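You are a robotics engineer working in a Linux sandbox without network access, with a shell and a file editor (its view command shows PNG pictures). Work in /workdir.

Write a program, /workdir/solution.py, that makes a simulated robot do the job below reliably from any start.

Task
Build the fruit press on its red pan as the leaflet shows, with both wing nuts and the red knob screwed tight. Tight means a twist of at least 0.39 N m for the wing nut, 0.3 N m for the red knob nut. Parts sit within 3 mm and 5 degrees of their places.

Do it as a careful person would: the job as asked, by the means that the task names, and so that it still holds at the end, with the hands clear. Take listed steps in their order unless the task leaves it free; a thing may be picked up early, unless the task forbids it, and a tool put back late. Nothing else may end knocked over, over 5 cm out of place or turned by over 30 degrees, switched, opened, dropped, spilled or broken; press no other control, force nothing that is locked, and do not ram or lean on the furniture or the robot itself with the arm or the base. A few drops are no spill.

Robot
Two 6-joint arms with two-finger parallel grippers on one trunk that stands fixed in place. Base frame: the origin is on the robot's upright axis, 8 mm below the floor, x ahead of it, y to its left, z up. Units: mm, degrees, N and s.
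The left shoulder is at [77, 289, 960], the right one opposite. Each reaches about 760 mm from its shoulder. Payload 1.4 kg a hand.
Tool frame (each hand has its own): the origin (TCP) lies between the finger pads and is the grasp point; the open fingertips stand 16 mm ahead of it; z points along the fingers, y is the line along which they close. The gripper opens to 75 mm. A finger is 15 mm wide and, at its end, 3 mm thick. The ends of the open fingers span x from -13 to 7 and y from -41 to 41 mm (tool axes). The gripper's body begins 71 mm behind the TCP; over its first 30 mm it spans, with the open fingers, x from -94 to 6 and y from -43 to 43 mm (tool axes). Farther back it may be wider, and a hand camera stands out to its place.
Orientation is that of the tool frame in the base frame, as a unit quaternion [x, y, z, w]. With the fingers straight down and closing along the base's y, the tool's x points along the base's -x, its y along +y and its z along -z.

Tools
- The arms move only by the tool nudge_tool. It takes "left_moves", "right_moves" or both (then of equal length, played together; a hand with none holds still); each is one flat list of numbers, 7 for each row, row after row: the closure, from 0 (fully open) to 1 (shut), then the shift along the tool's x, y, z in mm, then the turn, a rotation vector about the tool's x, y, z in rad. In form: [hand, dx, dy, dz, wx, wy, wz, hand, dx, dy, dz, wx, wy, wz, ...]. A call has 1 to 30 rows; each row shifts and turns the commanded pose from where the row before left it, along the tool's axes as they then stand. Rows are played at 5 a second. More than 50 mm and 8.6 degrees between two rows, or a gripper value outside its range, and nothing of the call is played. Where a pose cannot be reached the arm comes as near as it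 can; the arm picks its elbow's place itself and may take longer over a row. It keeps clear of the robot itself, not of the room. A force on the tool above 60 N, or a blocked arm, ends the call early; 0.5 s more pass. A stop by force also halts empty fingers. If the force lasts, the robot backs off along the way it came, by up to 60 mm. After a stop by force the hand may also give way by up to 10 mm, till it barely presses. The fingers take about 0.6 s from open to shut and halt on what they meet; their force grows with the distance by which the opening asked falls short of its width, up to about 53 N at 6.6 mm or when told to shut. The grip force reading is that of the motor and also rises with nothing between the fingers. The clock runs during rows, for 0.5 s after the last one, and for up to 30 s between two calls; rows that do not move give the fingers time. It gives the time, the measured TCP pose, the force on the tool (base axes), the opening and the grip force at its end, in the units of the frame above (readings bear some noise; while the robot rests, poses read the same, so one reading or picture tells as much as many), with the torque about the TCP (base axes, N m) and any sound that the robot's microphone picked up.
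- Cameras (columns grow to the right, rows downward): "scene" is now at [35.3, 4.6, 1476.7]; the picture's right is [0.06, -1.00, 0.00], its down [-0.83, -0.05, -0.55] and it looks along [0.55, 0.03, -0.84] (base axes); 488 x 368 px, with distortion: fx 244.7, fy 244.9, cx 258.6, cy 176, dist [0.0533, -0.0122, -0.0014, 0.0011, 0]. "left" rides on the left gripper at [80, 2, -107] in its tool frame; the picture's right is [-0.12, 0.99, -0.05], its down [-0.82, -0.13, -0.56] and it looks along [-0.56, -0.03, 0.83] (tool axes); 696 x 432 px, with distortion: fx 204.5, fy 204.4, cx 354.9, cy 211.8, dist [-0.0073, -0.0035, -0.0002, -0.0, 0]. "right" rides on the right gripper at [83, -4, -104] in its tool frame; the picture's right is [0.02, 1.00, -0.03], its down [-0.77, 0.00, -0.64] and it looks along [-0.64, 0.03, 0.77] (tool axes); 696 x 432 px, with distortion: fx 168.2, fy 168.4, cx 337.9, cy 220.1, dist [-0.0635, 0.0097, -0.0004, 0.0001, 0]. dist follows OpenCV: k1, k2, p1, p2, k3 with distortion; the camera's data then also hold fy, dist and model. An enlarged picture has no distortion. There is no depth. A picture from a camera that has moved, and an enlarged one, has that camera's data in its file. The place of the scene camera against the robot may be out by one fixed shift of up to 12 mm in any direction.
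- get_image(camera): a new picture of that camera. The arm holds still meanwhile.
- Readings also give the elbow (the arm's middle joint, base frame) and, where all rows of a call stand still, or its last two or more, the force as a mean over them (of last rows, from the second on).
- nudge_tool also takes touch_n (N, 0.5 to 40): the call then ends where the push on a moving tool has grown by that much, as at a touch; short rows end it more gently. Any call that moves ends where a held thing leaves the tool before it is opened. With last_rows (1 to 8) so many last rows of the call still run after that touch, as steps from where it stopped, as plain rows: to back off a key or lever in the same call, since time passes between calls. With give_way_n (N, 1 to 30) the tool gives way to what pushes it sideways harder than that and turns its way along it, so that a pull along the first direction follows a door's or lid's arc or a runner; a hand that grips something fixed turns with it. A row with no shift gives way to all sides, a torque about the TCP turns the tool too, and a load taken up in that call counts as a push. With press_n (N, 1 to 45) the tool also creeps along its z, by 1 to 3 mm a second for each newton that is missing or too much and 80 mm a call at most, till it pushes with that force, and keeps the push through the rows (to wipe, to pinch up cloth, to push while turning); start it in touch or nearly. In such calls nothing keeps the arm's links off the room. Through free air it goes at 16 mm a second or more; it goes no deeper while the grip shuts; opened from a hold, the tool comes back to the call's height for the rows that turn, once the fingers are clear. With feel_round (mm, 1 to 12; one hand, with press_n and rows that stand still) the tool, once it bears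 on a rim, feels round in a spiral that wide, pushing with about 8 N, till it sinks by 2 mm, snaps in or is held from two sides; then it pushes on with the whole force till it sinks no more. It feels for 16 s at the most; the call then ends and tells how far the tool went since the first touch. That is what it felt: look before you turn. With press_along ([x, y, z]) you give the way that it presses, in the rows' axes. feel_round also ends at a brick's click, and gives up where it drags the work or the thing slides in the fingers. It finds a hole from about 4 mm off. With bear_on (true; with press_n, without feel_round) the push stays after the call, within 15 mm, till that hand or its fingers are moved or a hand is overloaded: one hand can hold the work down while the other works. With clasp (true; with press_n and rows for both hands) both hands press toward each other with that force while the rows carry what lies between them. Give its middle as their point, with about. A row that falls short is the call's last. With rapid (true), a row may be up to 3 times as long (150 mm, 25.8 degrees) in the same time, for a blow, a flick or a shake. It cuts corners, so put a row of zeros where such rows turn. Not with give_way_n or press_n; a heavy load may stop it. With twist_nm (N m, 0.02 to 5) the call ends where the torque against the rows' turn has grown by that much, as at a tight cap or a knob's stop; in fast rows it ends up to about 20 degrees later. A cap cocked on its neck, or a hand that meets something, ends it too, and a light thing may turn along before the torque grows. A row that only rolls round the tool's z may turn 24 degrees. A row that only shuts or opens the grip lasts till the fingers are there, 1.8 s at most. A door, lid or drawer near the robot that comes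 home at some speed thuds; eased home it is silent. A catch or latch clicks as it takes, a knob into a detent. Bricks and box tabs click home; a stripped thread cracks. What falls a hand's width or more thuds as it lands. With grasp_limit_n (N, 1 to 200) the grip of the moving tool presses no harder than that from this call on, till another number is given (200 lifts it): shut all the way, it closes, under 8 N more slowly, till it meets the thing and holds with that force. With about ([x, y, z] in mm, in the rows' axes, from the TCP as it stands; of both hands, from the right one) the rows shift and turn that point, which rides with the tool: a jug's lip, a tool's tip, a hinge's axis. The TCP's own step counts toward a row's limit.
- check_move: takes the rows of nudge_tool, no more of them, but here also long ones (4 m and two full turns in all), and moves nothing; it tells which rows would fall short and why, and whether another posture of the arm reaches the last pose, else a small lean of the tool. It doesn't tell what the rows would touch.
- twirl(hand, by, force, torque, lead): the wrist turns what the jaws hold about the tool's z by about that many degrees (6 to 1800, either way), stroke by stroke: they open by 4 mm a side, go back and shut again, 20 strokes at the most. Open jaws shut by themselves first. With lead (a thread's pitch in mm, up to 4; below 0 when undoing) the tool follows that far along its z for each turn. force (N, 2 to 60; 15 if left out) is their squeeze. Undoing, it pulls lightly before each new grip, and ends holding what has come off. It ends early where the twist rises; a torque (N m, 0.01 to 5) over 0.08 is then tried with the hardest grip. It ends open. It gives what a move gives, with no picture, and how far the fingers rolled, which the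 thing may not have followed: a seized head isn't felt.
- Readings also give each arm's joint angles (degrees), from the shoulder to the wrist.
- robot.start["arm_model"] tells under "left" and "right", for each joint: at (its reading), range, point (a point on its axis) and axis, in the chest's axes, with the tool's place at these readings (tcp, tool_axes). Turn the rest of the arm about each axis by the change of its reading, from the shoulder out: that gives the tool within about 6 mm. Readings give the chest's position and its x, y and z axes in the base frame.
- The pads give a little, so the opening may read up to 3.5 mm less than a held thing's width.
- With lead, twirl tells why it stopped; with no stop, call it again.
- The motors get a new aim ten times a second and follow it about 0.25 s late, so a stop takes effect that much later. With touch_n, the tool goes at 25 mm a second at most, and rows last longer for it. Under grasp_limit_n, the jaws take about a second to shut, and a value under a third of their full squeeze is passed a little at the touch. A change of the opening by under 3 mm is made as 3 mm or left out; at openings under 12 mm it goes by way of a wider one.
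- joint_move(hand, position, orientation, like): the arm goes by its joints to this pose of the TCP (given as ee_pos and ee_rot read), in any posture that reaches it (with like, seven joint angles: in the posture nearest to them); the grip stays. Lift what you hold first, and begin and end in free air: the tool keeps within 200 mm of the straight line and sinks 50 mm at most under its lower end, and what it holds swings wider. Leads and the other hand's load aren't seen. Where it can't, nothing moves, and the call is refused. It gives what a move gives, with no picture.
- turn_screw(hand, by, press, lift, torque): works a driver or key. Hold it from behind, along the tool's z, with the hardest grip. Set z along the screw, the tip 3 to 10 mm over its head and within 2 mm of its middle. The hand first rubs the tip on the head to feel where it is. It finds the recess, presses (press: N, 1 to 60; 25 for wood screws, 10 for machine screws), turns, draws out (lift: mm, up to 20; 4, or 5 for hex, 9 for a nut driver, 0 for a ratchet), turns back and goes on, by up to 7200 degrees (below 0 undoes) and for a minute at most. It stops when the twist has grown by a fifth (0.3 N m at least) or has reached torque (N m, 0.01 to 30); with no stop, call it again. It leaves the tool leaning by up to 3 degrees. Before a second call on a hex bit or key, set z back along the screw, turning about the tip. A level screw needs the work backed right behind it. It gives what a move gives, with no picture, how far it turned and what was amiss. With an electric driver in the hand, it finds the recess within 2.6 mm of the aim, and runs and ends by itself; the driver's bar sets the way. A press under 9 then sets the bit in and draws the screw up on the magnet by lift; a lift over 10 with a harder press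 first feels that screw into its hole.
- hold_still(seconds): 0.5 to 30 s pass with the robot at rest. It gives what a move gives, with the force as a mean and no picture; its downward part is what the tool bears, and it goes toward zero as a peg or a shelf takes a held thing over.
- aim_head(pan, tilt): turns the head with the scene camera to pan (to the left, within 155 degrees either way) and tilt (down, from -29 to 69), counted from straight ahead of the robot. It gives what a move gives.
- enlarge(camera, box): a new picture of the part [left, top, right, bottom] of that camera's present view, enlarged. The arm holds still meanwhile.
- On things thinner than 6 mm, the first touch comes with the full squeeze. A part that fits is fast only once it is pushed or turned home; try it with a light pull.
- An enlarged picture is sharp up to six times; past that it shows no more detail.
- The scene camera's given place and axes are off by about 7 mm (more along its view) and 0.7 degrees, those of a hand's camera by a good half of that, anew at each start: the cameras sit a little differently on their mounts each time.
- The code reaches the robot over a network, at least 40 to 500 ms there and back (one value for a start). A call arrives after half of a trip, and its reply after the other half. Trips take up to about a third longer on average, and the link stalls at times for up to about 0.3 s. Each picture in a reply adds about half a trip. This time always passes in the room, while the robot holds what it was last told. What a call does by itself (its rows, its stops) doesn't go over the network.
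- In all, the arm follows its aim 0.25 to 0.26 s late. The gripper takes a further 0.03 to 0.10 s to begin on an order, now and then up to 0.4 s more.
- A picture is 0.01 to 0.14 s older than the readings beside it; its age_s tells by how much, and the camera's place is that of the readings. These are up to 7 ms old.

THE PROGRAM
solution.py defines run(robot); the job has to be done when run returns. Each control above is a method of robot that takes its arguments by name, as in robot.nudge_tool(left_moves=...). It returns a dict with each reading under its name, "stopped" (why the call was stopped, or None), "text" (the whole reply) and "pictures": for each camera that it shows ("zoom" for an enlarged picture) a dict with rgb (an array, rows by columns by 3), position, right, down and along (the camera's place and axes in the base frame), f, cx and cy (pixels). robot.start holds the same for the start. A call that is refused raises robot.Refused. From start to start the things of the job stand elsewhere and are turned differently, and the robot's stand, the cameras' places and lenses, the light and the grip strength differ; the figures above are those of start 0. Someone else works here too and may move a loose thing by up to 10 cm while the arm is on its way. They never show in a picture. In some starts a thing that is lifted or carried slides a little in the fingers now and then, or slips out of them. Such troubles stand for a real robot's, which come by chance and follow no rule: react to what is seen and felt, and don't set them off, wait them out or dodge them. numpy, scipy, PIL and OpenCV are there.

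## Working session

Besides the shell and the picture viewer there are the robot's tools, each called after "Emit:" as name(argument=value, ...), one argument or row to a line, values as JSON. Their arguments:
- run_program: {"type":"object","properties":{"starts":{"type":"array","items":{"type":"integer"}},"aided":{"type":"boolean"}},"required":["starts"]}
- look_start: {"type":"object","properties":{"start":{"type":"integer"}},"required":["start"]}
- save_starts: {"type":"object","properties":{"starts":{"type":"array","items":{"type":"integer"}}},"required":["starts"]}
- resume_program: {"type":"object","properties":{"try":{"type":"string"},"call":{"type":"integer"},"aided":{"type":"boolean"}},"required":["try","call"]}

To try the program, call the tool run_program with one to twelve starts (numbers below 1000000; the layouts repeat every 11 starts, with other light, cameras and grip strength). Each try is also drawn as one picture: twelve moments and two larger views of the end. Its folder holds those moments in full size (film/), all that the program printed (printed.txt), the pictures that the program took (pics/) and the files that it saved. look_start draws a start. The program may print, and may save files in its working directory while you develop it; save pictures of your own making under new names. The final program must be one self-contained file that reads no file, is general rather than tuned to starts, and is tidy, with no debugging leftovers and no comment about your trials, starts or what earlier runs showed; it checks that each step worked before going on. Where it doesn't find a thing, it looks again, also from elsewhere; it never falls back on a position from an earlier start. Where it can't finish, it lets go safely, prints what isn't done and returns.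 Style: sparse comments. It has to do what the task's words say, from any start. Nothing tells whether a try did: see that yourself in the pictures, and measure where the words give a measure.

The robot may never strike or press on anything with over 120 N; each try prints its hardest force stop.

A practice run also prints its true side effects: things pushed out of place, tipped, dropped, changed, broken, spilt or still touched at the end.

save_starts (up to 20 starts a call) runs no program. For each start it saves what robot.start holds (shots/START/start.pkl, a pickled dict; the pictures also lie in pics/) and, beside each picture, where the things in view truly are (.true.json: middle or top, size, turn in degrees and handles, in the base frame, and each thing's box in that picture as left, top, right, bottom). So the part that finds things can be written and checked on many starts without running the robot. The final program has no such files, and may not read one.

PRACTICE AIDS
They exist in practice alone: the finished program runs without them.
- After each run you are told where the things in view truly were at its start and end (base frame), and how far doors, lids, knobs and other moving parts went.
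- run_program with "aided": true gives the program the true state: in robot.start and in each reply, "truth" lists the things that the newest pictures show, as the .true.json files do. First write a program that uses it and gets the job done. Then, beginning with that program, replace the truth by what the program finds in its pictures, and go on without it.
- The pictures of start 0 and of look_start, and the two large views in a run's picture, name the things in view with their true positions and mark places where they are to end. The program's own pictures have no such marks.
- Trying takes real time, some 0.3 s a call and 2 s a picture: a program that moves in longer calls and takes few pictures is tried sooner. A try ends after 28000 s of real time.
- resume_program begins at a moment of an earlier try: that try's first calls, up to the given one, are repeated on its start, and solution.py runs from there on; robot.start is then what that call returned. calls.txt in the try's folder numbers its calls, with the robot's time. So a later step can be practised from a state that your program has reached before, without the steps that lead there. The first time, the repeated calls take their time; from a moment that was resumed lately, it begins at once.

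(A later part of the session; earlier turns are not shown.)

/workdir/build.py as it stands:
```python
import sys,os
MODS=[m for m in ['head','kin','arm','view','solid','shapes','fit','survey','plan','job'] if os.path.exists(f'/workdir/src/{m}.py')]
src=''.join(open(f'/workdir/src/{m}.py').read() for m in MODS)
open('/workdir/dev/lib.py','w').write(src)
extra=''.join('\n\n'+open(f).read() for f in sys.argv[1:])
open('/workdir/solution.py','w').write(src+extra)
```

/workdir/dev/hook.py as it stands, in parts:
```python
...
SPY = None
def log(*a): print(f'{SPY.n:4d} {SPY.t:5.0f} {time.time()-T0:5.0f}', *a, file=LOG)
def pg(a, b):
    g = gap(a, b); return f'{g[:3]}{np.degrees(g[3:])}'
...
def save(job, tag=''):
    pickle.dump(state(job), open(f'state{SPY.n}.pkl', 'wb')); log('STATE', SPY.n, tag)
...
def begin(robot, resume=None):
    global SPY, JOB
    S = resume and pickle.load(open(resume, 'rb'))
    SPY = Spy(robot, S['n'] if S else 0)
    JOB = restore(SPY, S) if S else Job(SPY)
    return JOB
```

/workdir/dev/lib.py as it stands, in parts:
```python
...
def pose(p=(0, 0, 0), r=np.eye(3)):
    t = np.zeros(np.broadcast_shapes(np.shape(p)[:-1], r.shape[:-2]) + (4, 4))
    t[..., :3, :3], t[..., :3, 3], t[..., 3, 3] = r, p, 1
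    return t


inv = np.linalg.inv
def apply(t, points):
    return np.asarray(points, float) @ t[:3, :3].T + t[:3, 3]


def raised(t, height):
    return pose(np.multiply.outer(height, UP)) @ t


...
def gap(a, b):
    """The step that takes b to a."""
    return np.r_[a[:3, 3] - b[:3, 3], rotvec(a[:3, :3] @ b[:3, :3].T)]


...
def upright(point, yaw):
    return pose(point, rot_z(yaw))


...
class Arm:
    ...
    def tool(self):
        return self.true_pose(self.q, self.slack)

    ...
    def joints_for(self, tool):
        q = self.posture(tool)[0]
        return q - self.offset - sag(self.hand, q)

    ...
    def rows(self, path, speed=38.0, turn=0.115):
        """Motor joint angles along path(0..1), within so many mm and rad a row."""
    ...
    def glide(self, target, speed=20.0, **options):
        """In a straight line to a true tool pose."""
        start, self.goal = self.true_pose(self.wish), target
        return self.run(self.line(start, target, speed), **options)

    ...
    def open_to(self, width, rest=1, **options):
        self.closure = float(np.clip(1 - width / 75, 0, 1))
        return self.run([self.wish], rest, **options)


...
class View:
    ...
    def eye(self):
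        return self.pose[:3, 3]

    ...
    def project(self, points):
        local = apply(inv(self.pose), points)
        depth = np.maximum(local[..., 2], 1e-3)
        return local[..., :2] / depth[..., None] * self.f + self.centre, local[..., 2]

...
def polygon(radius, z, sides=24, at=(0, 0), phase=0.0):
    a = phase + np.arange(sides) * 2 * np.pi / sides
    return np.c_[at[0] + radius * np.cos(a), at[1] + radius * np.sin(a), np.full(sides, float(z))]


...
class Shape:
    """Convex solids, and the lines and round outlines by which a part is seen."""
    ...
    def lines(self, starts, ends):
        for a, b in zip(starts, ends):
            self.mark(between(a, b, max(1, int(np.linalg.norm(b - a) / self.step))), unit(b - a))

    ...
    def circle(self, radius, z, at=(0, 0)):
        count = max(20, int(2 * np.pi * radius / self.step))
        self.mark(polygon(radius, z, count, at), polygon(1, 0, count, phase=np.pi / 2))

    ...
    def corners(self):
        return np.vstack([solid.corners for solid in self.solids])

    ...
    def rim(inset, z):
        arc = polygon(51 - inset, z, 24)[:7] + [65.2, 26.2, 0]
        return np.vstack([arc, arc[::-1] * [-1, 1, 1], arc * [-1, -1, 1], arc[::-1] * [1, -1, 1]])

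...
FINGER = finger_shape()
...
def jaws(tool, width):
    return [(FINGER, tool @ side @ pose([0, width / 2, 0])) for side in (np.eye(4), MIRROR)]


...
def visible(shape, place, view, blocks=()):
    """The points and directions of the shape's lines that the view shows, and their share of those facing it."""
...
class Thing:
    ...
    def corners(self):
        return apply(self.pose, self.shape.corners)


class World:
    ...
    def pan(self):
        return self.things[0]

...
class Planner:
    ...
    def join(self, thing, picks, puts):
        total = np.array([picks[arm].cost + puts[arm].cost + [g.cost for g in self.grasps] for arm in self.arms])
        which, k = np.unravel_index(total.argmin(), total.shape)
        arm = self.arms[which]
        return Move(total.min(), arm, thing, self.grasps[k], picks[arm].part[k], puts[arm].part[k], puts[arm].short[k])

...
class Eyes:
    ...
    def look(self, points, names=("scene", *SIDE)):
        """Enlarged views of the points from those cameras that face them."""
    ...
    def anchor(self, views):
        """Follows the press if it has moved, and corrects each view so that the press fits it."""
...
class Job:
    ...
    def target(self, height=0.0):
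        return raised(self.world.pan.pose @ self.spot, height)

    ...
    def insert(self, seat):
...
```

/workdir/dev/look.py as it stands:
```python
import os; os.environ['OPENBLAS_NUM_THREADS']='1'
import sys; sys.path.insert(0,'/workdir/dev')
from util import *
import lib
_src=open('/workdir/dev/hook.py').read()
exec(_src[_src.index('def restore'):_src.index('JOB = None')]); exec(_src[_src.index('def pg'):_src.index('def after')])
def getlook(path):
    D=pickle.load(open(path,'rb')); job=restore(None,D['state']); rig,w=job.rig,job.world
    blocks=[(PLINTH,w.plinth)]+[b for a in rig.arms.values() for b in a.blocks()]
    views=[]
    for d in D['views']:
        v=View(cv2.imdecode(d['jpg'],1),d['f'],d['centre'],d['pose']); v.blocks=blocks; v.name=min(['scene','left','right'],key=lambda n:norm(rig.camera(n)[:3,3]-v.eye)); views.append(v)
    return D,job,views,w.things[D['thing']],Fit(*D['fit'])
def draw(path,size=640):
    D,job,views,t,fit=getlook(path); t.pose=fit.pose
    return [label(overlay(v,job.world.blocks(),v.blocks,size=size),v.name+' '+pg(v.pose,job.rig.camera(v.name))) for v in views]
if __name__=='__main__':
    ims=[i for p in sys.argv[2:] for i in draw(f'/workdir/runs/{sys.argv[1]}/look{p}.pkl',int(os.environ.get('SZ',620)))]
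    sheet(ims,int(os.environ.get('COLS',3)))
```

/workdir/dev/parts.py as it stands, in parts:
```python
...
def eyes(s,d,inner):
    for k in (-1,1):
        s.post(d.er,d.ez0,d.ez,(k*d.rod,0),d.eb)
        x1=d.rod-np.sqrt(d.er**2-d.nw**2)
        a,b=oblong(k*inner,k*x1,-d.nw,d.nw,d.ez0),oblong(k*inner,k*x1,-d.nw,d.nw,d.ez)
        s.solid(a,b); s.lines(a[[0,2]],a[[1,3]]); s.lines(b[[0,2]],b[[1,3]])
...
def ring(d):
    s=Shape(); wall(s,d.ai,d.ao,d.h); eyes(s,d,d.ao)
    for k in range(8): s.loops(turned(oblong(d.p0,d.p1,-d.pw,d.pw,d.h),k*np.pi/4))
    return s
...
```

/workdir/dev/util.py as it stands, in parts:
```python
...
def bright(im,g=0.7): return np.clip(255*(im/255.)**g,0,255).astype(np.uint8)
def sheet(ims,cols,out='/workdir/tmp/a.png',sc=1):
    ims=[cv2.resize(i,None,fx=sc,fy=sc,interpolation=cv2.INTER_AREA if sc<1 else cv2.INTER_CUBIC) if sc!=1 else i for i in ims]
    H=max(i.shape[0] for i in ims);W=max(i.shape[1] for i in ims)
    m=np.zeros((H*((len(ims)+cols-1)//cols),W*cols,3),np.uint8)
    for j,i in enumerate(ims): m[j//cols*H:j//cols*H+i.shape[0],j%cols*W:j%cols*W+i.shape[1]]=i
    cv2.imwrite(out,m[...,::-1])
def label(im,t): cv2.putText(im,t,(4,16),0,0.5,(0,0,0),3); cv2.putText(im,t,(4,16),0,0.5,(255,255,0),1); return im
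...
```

View /workdir/tmp/a.png

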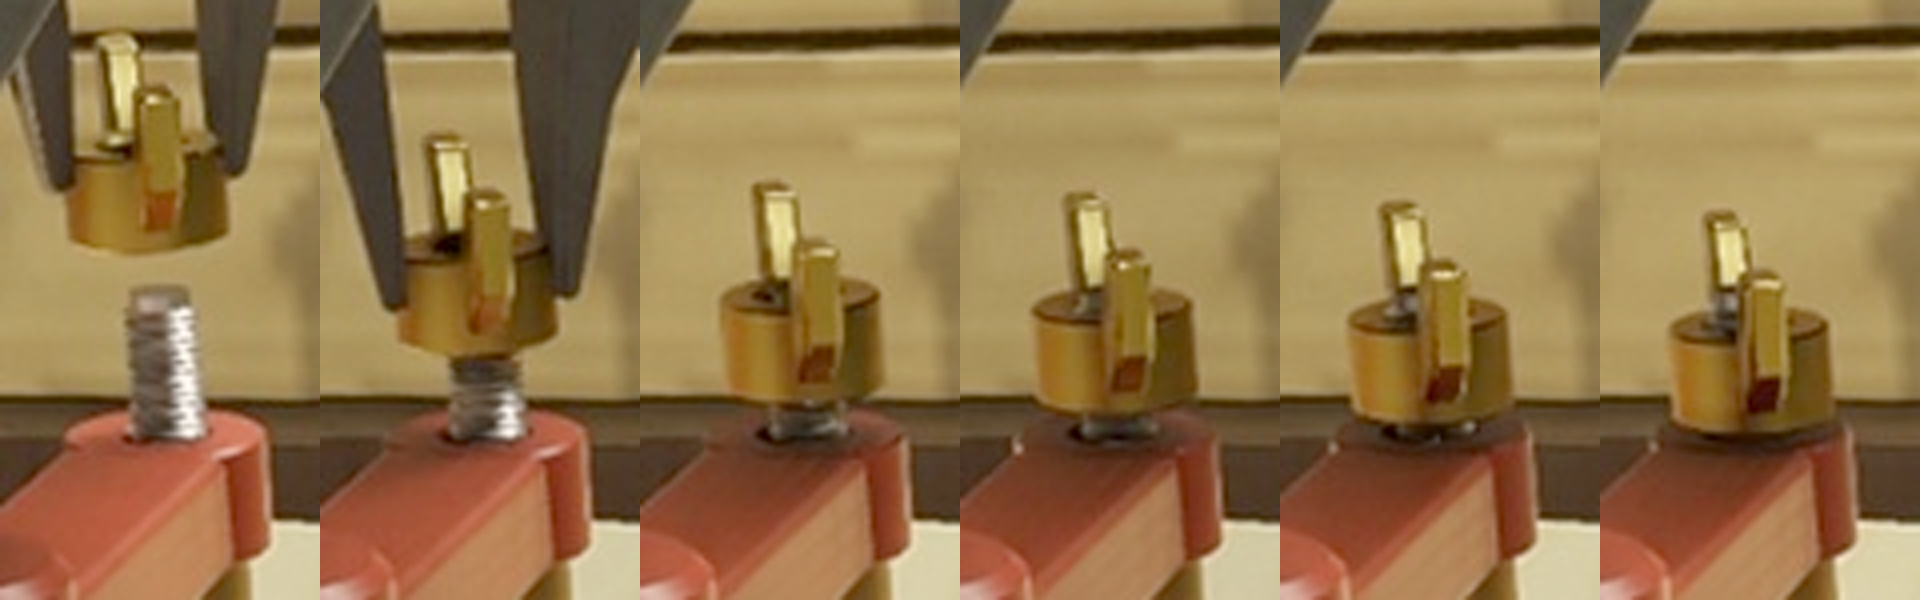

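```bash
cd /workdir
cat > tmp/t11.py <<'EOF'
def snap(job,tag,p,r=35):
    vs=job.eyes.look(p+np.vstack([polygon(r,-r,4),polygon(r,r,4)]),['left'])
    for i,v in enumerate(vs): cv2.imwrite(f'{tag}_{i}.jpg',v.rgb[...,::-1])
    log([(t['centre'],t['yaw']) for t in SPY.truth if t['name'] in('press pan','wing nut')])
def run(robot):
    job=begin(robot,'/workdir/runs/019_start4/state540.pkl'); w=job.world; robot=SPY; arm=job.move.arm
    try:
        job.eyes.anchor(job.eyes.look(w.pan.corners())); top=job.target()[:3,3]
        def turn(a):
            g=arm.goal; ax=pose(top); f=lambda s: ax@upright([0,0,0],np.radians(a)*s)@inv(ax)@g
            arm.goal=f(1); arm.run(arm.rows(lambda s: arm.joints_for(f(s)),turn=.14),3); log('turn',a,pg(arm.goal,arm.tool()),arm.force,arm.torque*100,arm.width)
            return -np.degrees(gap(arm.goal,arm.tool())[5])
        arm.glide(pose([1.5,-1,-6])@arm.goal); top=top+0; done=False
        for j in range(6):
            turn(180); arm.glide(raised(arm.goal,-.4)); arm.open_to(0,3); log('closed',arm.width); a=0; lag=0
            while a<180:
                d=min(180-a,10 if lag<1 else 4); a+=d; lag=turn(-d)
                if lag>1: snap(job,f'e{j}_{a}',top)
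                if lag>14 or (lag>1 and (done:=done+1)>22): done=99; break
            arm.glide(arm.tool()) if done==99 else None
            arm.open_to(55,3); save(job)
            if done==99: break
        snap(job,'f',top)
    except Exception as e:
        log(traceback.format_exc()); print(repr(e))
EOF
python3 build.py dev/hook.py tmp/t11.py; tail -2 runs/019_start4/calls.txt
```

```text
539 1068.2 s enlarge
540 1068.7 s enlarge
```

Emit:
resume_program(
  try="019_start4",
  call=540,
  aided=true,
)

```text
start 4: the program ran to its end; ended at 1286 s after 123 calls; force stops 0; side effects: none; picture: runs/020_start4/film.png
truly, at the start (base frame, mm): press pan middle [446.0, -61.0, 841.0], turned -89.0 degrees; foot ring middle [283.0, 207.0, 763.0], turned 96.0 degrees; oak stave middle [444.0, -282.0, 802.0], turned 95.0 degrees; oak stave middle [422.0, -335.0, 802.0], turned 99.0 degrees; oak stave middle [454.0, -396.0, 802.0], turned 95.0 degrees; oak stave middle [578.0, -409.0, 797.0], turned -60.0 degrees; oak stave middle [487.0, -403.0, 802.0], turned 117.0 degrees; oak stave middle [482.0, -326.0, 802.0], turned 80.0 degrees; oak stave middle [567.0, -345.0, 797.0], turned -55.0 degrees; oak stave middle [619.0, -358.0, 797.0], turned -83.0 degrees; long sleeve middle [388.0, -261.0, 785.0], turned 15.0 degrees; short sleeve middle [412.0, -396.0, 776.0], turned 53.0 degrees; long sleeve middle [366.0, -304.0, 785.0], turned 15.0 degrees; short sleeve middle [388.0, -450.0, 776.0], turned -96.0 degrees; top hoop middle [439.0, 200.0, 763.0], turned 94.0 degrees; press plate middle [294.0, -309.0, 817.0], turned 65.0 degrees
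truly, at the end (base frame, mm): press pan middle [534.0, -88.0, 841.0], turned -153.0 degrees; foot ring middle [538.0, -97.0, 775.0], turned 27.0 degrees; oak stave middle [514.0, -49.0, 818.0], turned 27.0 degrees; oak stave middle [488.0, -81.0, 818.0], turned -108.0 degrees; oak stave middle [562.0, -144.0, 818.0], turned -153.0 degrees; oak stave middle [554.0, -46.0, 818.0], turned -18.0 degrees; oak stave middle [589.0, -113.0, 818.0], turned 72.0 degrees; oak stave middle [491.0, -121.0, 818.0], turned 117.0 degrees; oak stave middle [585.0, -72.0, 818.0], turned -62.0 degrees; oak stave middle [523.0, -148.0, 818.0], turned -18.0 degrees; long sleeve middle [618.0, -55.0, 809.0], turned -18.0 degrees; short sleeve middle [458.0, -137.0, 878.0], turned 90.0 degrees; long sleeve middle [458.0, -137.0, 809.0], turned -44.0 degrees; short sleeve middle [618.0, -56.0, 878.0], turned -141.0 degrees; top hoop middle [538.0, -96.0, 848.0], turned 27.0 degrees; press plate middle [539.0, -95.0, 830.0], turned -9.0 degrees
```

```bash
cd /workdir && grep -n -E "closed|STATE" runs/020_start4/log.txt | cut -c1-40| tr '\n' ';'; echo; cut -c1-5,17-150 runs/020_start4/log.txt | tail -56 | head -40 | sed 's/  */ /g'
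```

```text
3: 547  1082   311 closed 18.1;22: 566  1120   440 STATE 566 ;24: 569  1130   448 closed 18.1;43: 588  1169   572 STATE 588 ;45: 591  1178   580 closed 18.1;64: 610  1217   707 STATE 610 ;66: 613  1227   715 closed 18.1;114: 662  1285   918 STATE 662 ;
 606 turn -10 [-1.2 3.3 2.7][-0.1 0.3 -0.1] [-0.1 -0.1 -1.6] [-17. 9. 3.] 18.1
 607 turn -10 [-1. 3.5 2.8][-0.1 0.1 0.2] [-0.6 -0.8 -0.1] [ 4. -23. 4.] 18.1
 608 turn -10 [-0.8 3.4 2.7][-0.2 -0.1 -0. ] [-0.9 -0.1 -1.2] [ 8. -12. 8.] 17.8
 609 turn -10 [-0.2 2.8 2.7][-0.2 -0. -0.4] [0.7 0.9 0.2] [-22. 30. 7.] 17.8
 610 STATE 610 
 611 turn 180 [-0.7 0.8 -1.1][-0.5 0.4 -0.1] [ 0.3 0.3 -0.2] [-2. -1. -1.] 54.8
 613 closed 18.1
 614 turn -10 [-2.4 0.2 2.2][-0.7 0.5 -1.5] [ 0.2 -1.2 1.4] [ 9. -39. 18.] 18.1
 615 [([447.0, -62.0, 841.0], -89.0)]
 616 turn -4 [-1.9 0.7 2.3][-0.6 0.6 -0.9] [2.5 1.6 0. ] [-14. 44. 17.] 18.1
 617 turn -10 [-1.9 1.2 2.1][-0.5 0.5 -1.7] [ 1.9 0.9 -0.9] [-10. 16. 34.] 18.1
 618 [([446.0, -63.0, 841.0], -89.0)]
 619 turn -4 [-2. 1.5 2.2][-0.4 0.5 -2. ] [-0.3 -0.1 -0.1] [ 8. -5. 37.] 18.1
 620 [([446.0, -63.0, 841.0], -89.0)]
 621 turn -4 [-1.6 1.8 2.2][-0.4 0.5 -2.8] [0.7 0.4 0.2] [ 1. -4. 45.] 18.1
 622 [([446.0, -63.0, 841.0], -89.0)]
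 623 turn -4 [-0.6 2.4 2.3][-0.4 0.5 -3. ] [-0.6 -1.1 -1.7] [ 1. -46. 48.] 18.1
 624 [([446.0, -62.0, 841.0], -90.0)]
 625 turn -4 [0.1 1.7 2.4][-0.2 0.4 -3.2] [-0.8 -1.5 -0.9] [ -1. -44. 56.] 18.1
 626 [([447.0, -61.0, 841.0], -91.0)]
 627 turn -4 [1. 0.3 2.4][-0.2 0.2 -3.7] [-1.7 0.6 -0.2] [ -4. -48. 50.] 18.1
 628 [([450.0, -59.0, 841.0], -94.0)]
 629 turn -4 [ 1.3 -1.6 2.4][-0.4 0.1 -3.2] [-1.8 0.3 -0.9] [ -5. -35. 43.] 18.1
 630 [([456.0, -57.0, 841.0], -98.0)]
 631 turn -4 [ 2.1 -3.1 2.3][-0.5 0.2 -3.4] [-0.5 0.6 -0.3] [ -9. -38. 44.] 18.1
 632 [([460.0, -55.0, 841.0], -101.0)]
 633 turn -4 [ 2.2 -4.5 2.3][-0.6 0.3 -3.1] [-0.2 0.1 -0.2] [-18. -35. 32.] 18.1
 634 [([466.0, -54.0, 841.0], -105.0)]
 635 turn -4 [ 1.8 -5.9 2.4][-0.7 0.3 -3.1] [-1.2 0.8 -0.8] [-16. -33. 34.] 18.1
 636 [([472.0, -54.0, 841.0], -109.0)]
 637 turn -4 [ 1.9 -6. 2.4][-1. 0.4 -3.7] [-0.6 1.8 0.2] [-28. -41. 40.] 18.1
 638 [([476.0, -54.0, 841.0], -111.0)]
 639 turn -4 [ 1.7 -7.3 2.4][-0.9 0.5 -3.3] [-1. 2. 0.1] [-30. -35. 31.] 18.1
 640 [([483.0, -55.0, 841.0], -116.0)]
 641 turn -4 [ 0.8 -7.9 2.4][-1. 0.6 -3.5] [-1. 2.9 -0.4] [-34. -34. 34.] 18.1
 642 [([489.0, -56.0, 841.0], -119.0)]
 643 turn -4 [ 0.6 -7.1 2.4][-1. 0.8 -3. ] [-0.6 2.9 -0.1] [-29. -24. 30.] 18.1
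 644 [([495.0, -59.0, 841.0], -123.0)]
 645 turn -4 [-0.1 -7.9 2.3][-1.1 0.8 -4. ] [-2.6 2.4 -5.1] [-51. -47. 46.] 18.1
 646 [([499.0, -60.0, 841.0], -126.0)]
```

```bash
cd /workdir
cat > tmp/a.py <<'EOF'
import re,numpy as np
np.set_printoptions(precision=1,suppress=True)
for s in 0,1,2,4:
    out=[]
    for l in open(f'runs/016_start{s}/log.txt'):
        V=[np.array(x.split(),float) for x in re.findall(r'\[([-\d. ]+)\]',l)]
        if 'MOVE ' in l: k=l.split('MOVE ')[1][:3]; h='L' if ' left' in l else 'R'; t=float(re.search(r'tilt (\S+)',l)[1]); first=True
        if 'standing' in l: st=V[0][2]
        if 'in_hand' in l and first:
            first=False; a=np.radians(t); x,y,z=V[0]; out.append(f'{k}{h}{t:.0f} dn{x*np.sin(a)+z*np.cos(a):.1f} fw{z*np.sin(a)-x*np.cos(a):.1f} y{y:.1f} p{V[1][1]:.1f}')
    print(s,' | '.join(out))
EOF
python3 tmp/a.py; cat > tmp/a.py <<'EOF'
import sys,glob; sys.path.insert(0,'/workdir/dev')
from look import *
F=Shape(1.5); F.solids=FINGER.solids
P=np.array([[5.5,0,-30],[5.5,0,15.5],[-7,0,15.5],[-20.5,0,0],[-31,0,-12],[-54,1,-35]]); F.lines(P[:-1],P[1:])
ims=[]
for p in sys.argv[1:]:
    D,job,views,t,fit=getlook('runs/'+p+'_hand.pkl'); t.pose=fit.pose; a=job.move.arm
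    for v in views[1:]:
        own=v.name==a.hand
        T=v.pose@inv(a.mount) if own else a.tool()
        uv=v.project(np.vstack([apply(at,F.points) for _,at in jaws(T,a.width+1)]))[0]; c=v.project(T[:3,3])[0]; r=32*v.f/v.project(T[:3,3])[1]; k=230/r
        im=cv2.warpAffine(bright(v.rgb,.55),np.c_[np.eye(2)*k,230-c*k],(460,460),flags=cv2.INTER_CUBIC)
        for q in (uv-c)*k+230: cv2.circle(im,tuple(q.astype(int)),1,(0,255,255),-1)
        for q in (v.project(visible(t.shape,t.pose,v)[0])[0]-c)*k+230: cv2.circle(im,tuple(q.astype(int)),1,(255,0,255),-1)
        ims.append(label(np.ascontiguousarray(im[::-1,::-1]),p+(' own' if own else '')))
sheet(ims,4)
EOF
python3 tmp/a.py 019_start4/look475 016_start2/look377 014_start0/look75 016_start1/$(ls runs/016_start1 | grep _hand | sed -n 13p | sed s/_hand.pkl//)
```

```text
0 rinL38 dn0.6 fw1.1 y0.1 p0.6 | staL45 dn0.1 fw-0.6 y0.7 p0.1 | staL38 dn1.0 fw1.6 y1.6 p0.2 | staR23 dn1.8 fw2.1 y-1.4 p0.0 | staL38 dn2.5 fw2.0 y0.4 p0.3 | staR53 dn0.7 fw1.9 y0.6 p-0.0 | staR75 dn0.0 fw1.2 y-0.7 p0.2 | staR53 dn1.0 fw0.9 y-1.0 p0.5 | staR60 dn0.1 fw3.0 y0.1 p0.4 | staL30 dn1.1 fw0.5 y-0.9 p0.4 | staR68 dn-3.1 fw-2.1 y0.5 p-0.1 | staL23 dn0.7 fw1.4 y0.1 p-0.0 | lonL60 dn1.9 fw1.5 y-0.2 p-1.2 | lonR0 dn0.0 fw-0.4 y-0.6 p-0.7 | lonL53 dn0.1 fw1.3 y0.5 p0.3 | hooL30 dn0.9 fw1.9 y-0.7 p-0.1 | plaL38 dn-0.3 fw0.7 y0.4 p0.3
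1 rinR30 dn-0.0 fw0.0 y-0.1 p0.4 | staR53 dn2.1 fw1.5 y0.7 p0.5 | staR0 dn1.7 fw1.3 y0.3 p-0.2 | staR38 dn0.6 fw-0.9 y-0.1 p0.1 | staR0 dn0.9 fw1.2 y-0.2 p0.2 | staR15 dn-0.1 fw-0.2 y0.5 p0.1 | staR-7 dn2.2 fw0.7 y-1.0 p-0.1 | staR15 dn1.9 fw2.8 y-0.2 p-0.4 | staR23 dn1.8 fw2.7 y-0.3 p-0.6 | lonR-30 dn1.6 fw-2.6 y-0.9 p1.5 | lonR-30 dn0.1 fw-0.4 y0.5 p-0.1 | hooR15 dn2.1 fw1.5 y1.2 p-0.7 | plaR15 dn1.7 fw1.4 y-0.1 p-0.1 | shoR53 dn0.7 fw0.7 y-0.4 p0.7 | shoR7 dn0.6 fw1.0 y0.7 p0.1 | beaR23 dn1.3 fw1.4 y0.7 p0.1
2 rinR38 dn0.5 fw0.4 y0.8 p0.2 | staR23 dn1.0 fw-0.5 y0.3 p0.3 | staR30 dn0.0 fw-0.8 y-0.5 p0.3 | staR60 dn-0.9 fw-0.4 y0.2 p-0.1 | staR60 dn-1.1 fw-2.6 y0.5 p-0.3 | staR23 dn-1.7 fw-0.9 y2.1 p-0.3 | staR45 dn-0.3 fw2.1 y-0.1 p-0.4 | staR30 dn-2.3 fw-0.6 y-0.1 p-0.3 | staR45 dn-1.3 fw0.1 y0.6 p0.3 | lonR60 dn0.6 fw-1.4 y1.1 p-0.0 | lonR53 dn0.6 fw0.9 y0.4 p-0.3 | hooL38 dn0.1 fw-1.3 y-0.5 p0.1 | plaR23 dn0.2 fw0.5 y0.2 p0.0 | shoR38 dn0.5 fw-2.5 y-0.2 p6.0
4 rinR23 dn3.8 fw0.3 y-0.4 p0.4 | staR60 dn1.6 fw2.5 y0.4 p0.0 | staR0 dn2.4 fw1.8 y-0.5 p0.2 | staR-7 dn1.7 fw-0.4 y0.3 p0.2 | staR15 dn0.2 fw1.0 y-0.3 p0.2 | staR23 dn-1.4 fw-2.0 y-0.2 p-0.3 | staR30 dn0.8 fw-0.4 y-0.4 p-0.3 | staR38 dn5.7 fw1.5 y-0.1 p-0.3 | staR30 dn-0.1 fw0.8 y0.9 p-0.2 | staR15 dn3.1 fw1.2 y1.1 p0.3 | lonR-30 dn1.1 fw-0.4 y0.3 p0.3 | lonL60 dn-0.2 fw1.6 y1.5 p-0.4 | hooL30 dn1.1 fw-0.1 y0.4 p0.2 | plaR23 dn0.9 fw-0.4 y-0.5 p0.8 | shoR-22 dn0.2 fw-0.8 y-0.6 p1.1 | shoR30 dn2.1 fw1.2 y0.7 p1.3 | beaR30 dn2.2 fw0.4 y0.8 p0.1
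```

View /workdir/tmp/a.png

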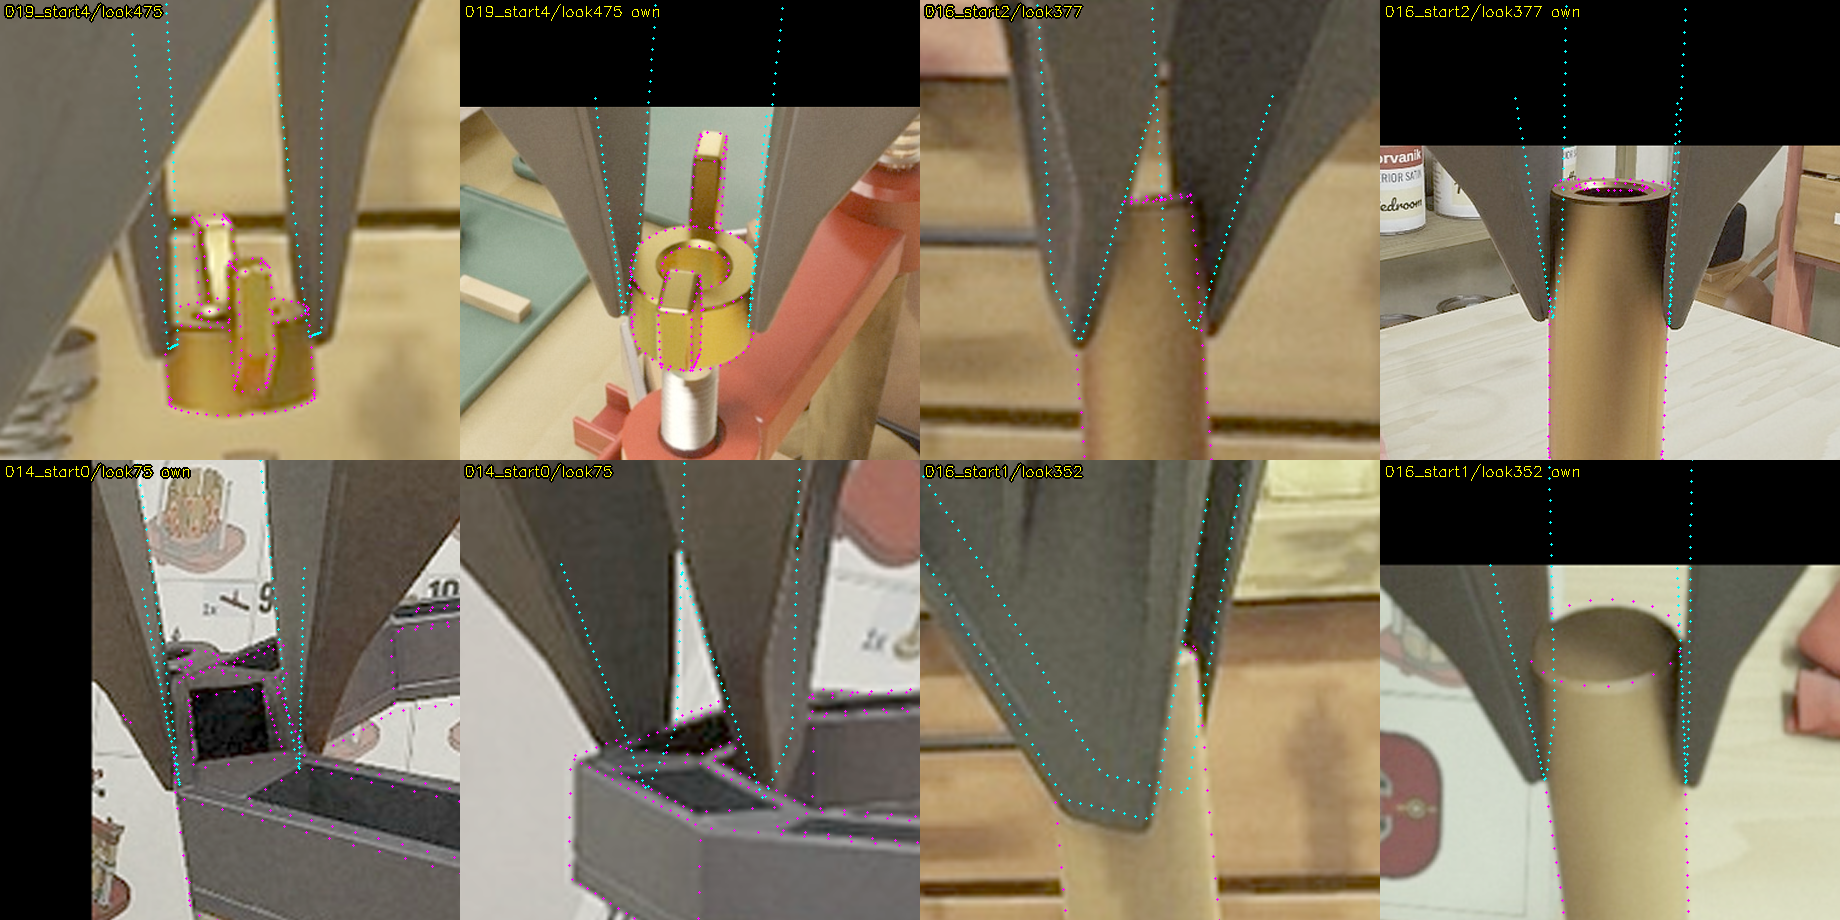

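```bash
cd /workdir && wc -l src/*.py dev/*.py && cat build.py && ls runs | tail -20
```

```text
   220 src/arm.py
   168 src/fit.py
    11 src/head.py
   227 src/job.py
   133 src/kin.py
   307 src/plan.py
   139 src/shapes.py
   157 src/solid.py
   228 src/survey.py
   262 src/view.py
    97 dev/ba.py
     7 dev/ed.py
    37 dev/fit.py
    26 dev/fit0.py
    63 dev/hook.py
   130 dev/kin.py
  1852 dev/lib.py
    19 dev/look.py
    43 dev/measure.py
    59 dev/optposes.py
    62 dev/parts.py
    11 dev/show.py
    27 dev/tcal.py
    20 dev/tplan.py
    25 dev/tsurvey.py
    56 dev/util.py
  4386 total
import sys,os
MODS=[m for m in ['head','kin','arm','view','solid','shapes','fit','survey','plan','job'] if os.path.exists(f'/workdir/src/{m}.py')]
src=''.join(open(f'/workdir/src/{m}.py').read() for m in MODS)
open('/workdir/dev/lib.py','w').write(src)
extra=''.join('\n\n'+open(f).read() for f in sys.argv[1:])
open('/workdir/solution.py','w').write(src+extra)
009_start8
009_start9
010_start0
010_start2
010_start3
011_start3
012_start3
013_start0
013_start3
014_start0
014_start2
015_start2
016_start0
016_start1
016_start2
016_start4
017_start4
018_start4
019_start4
020_start4
```

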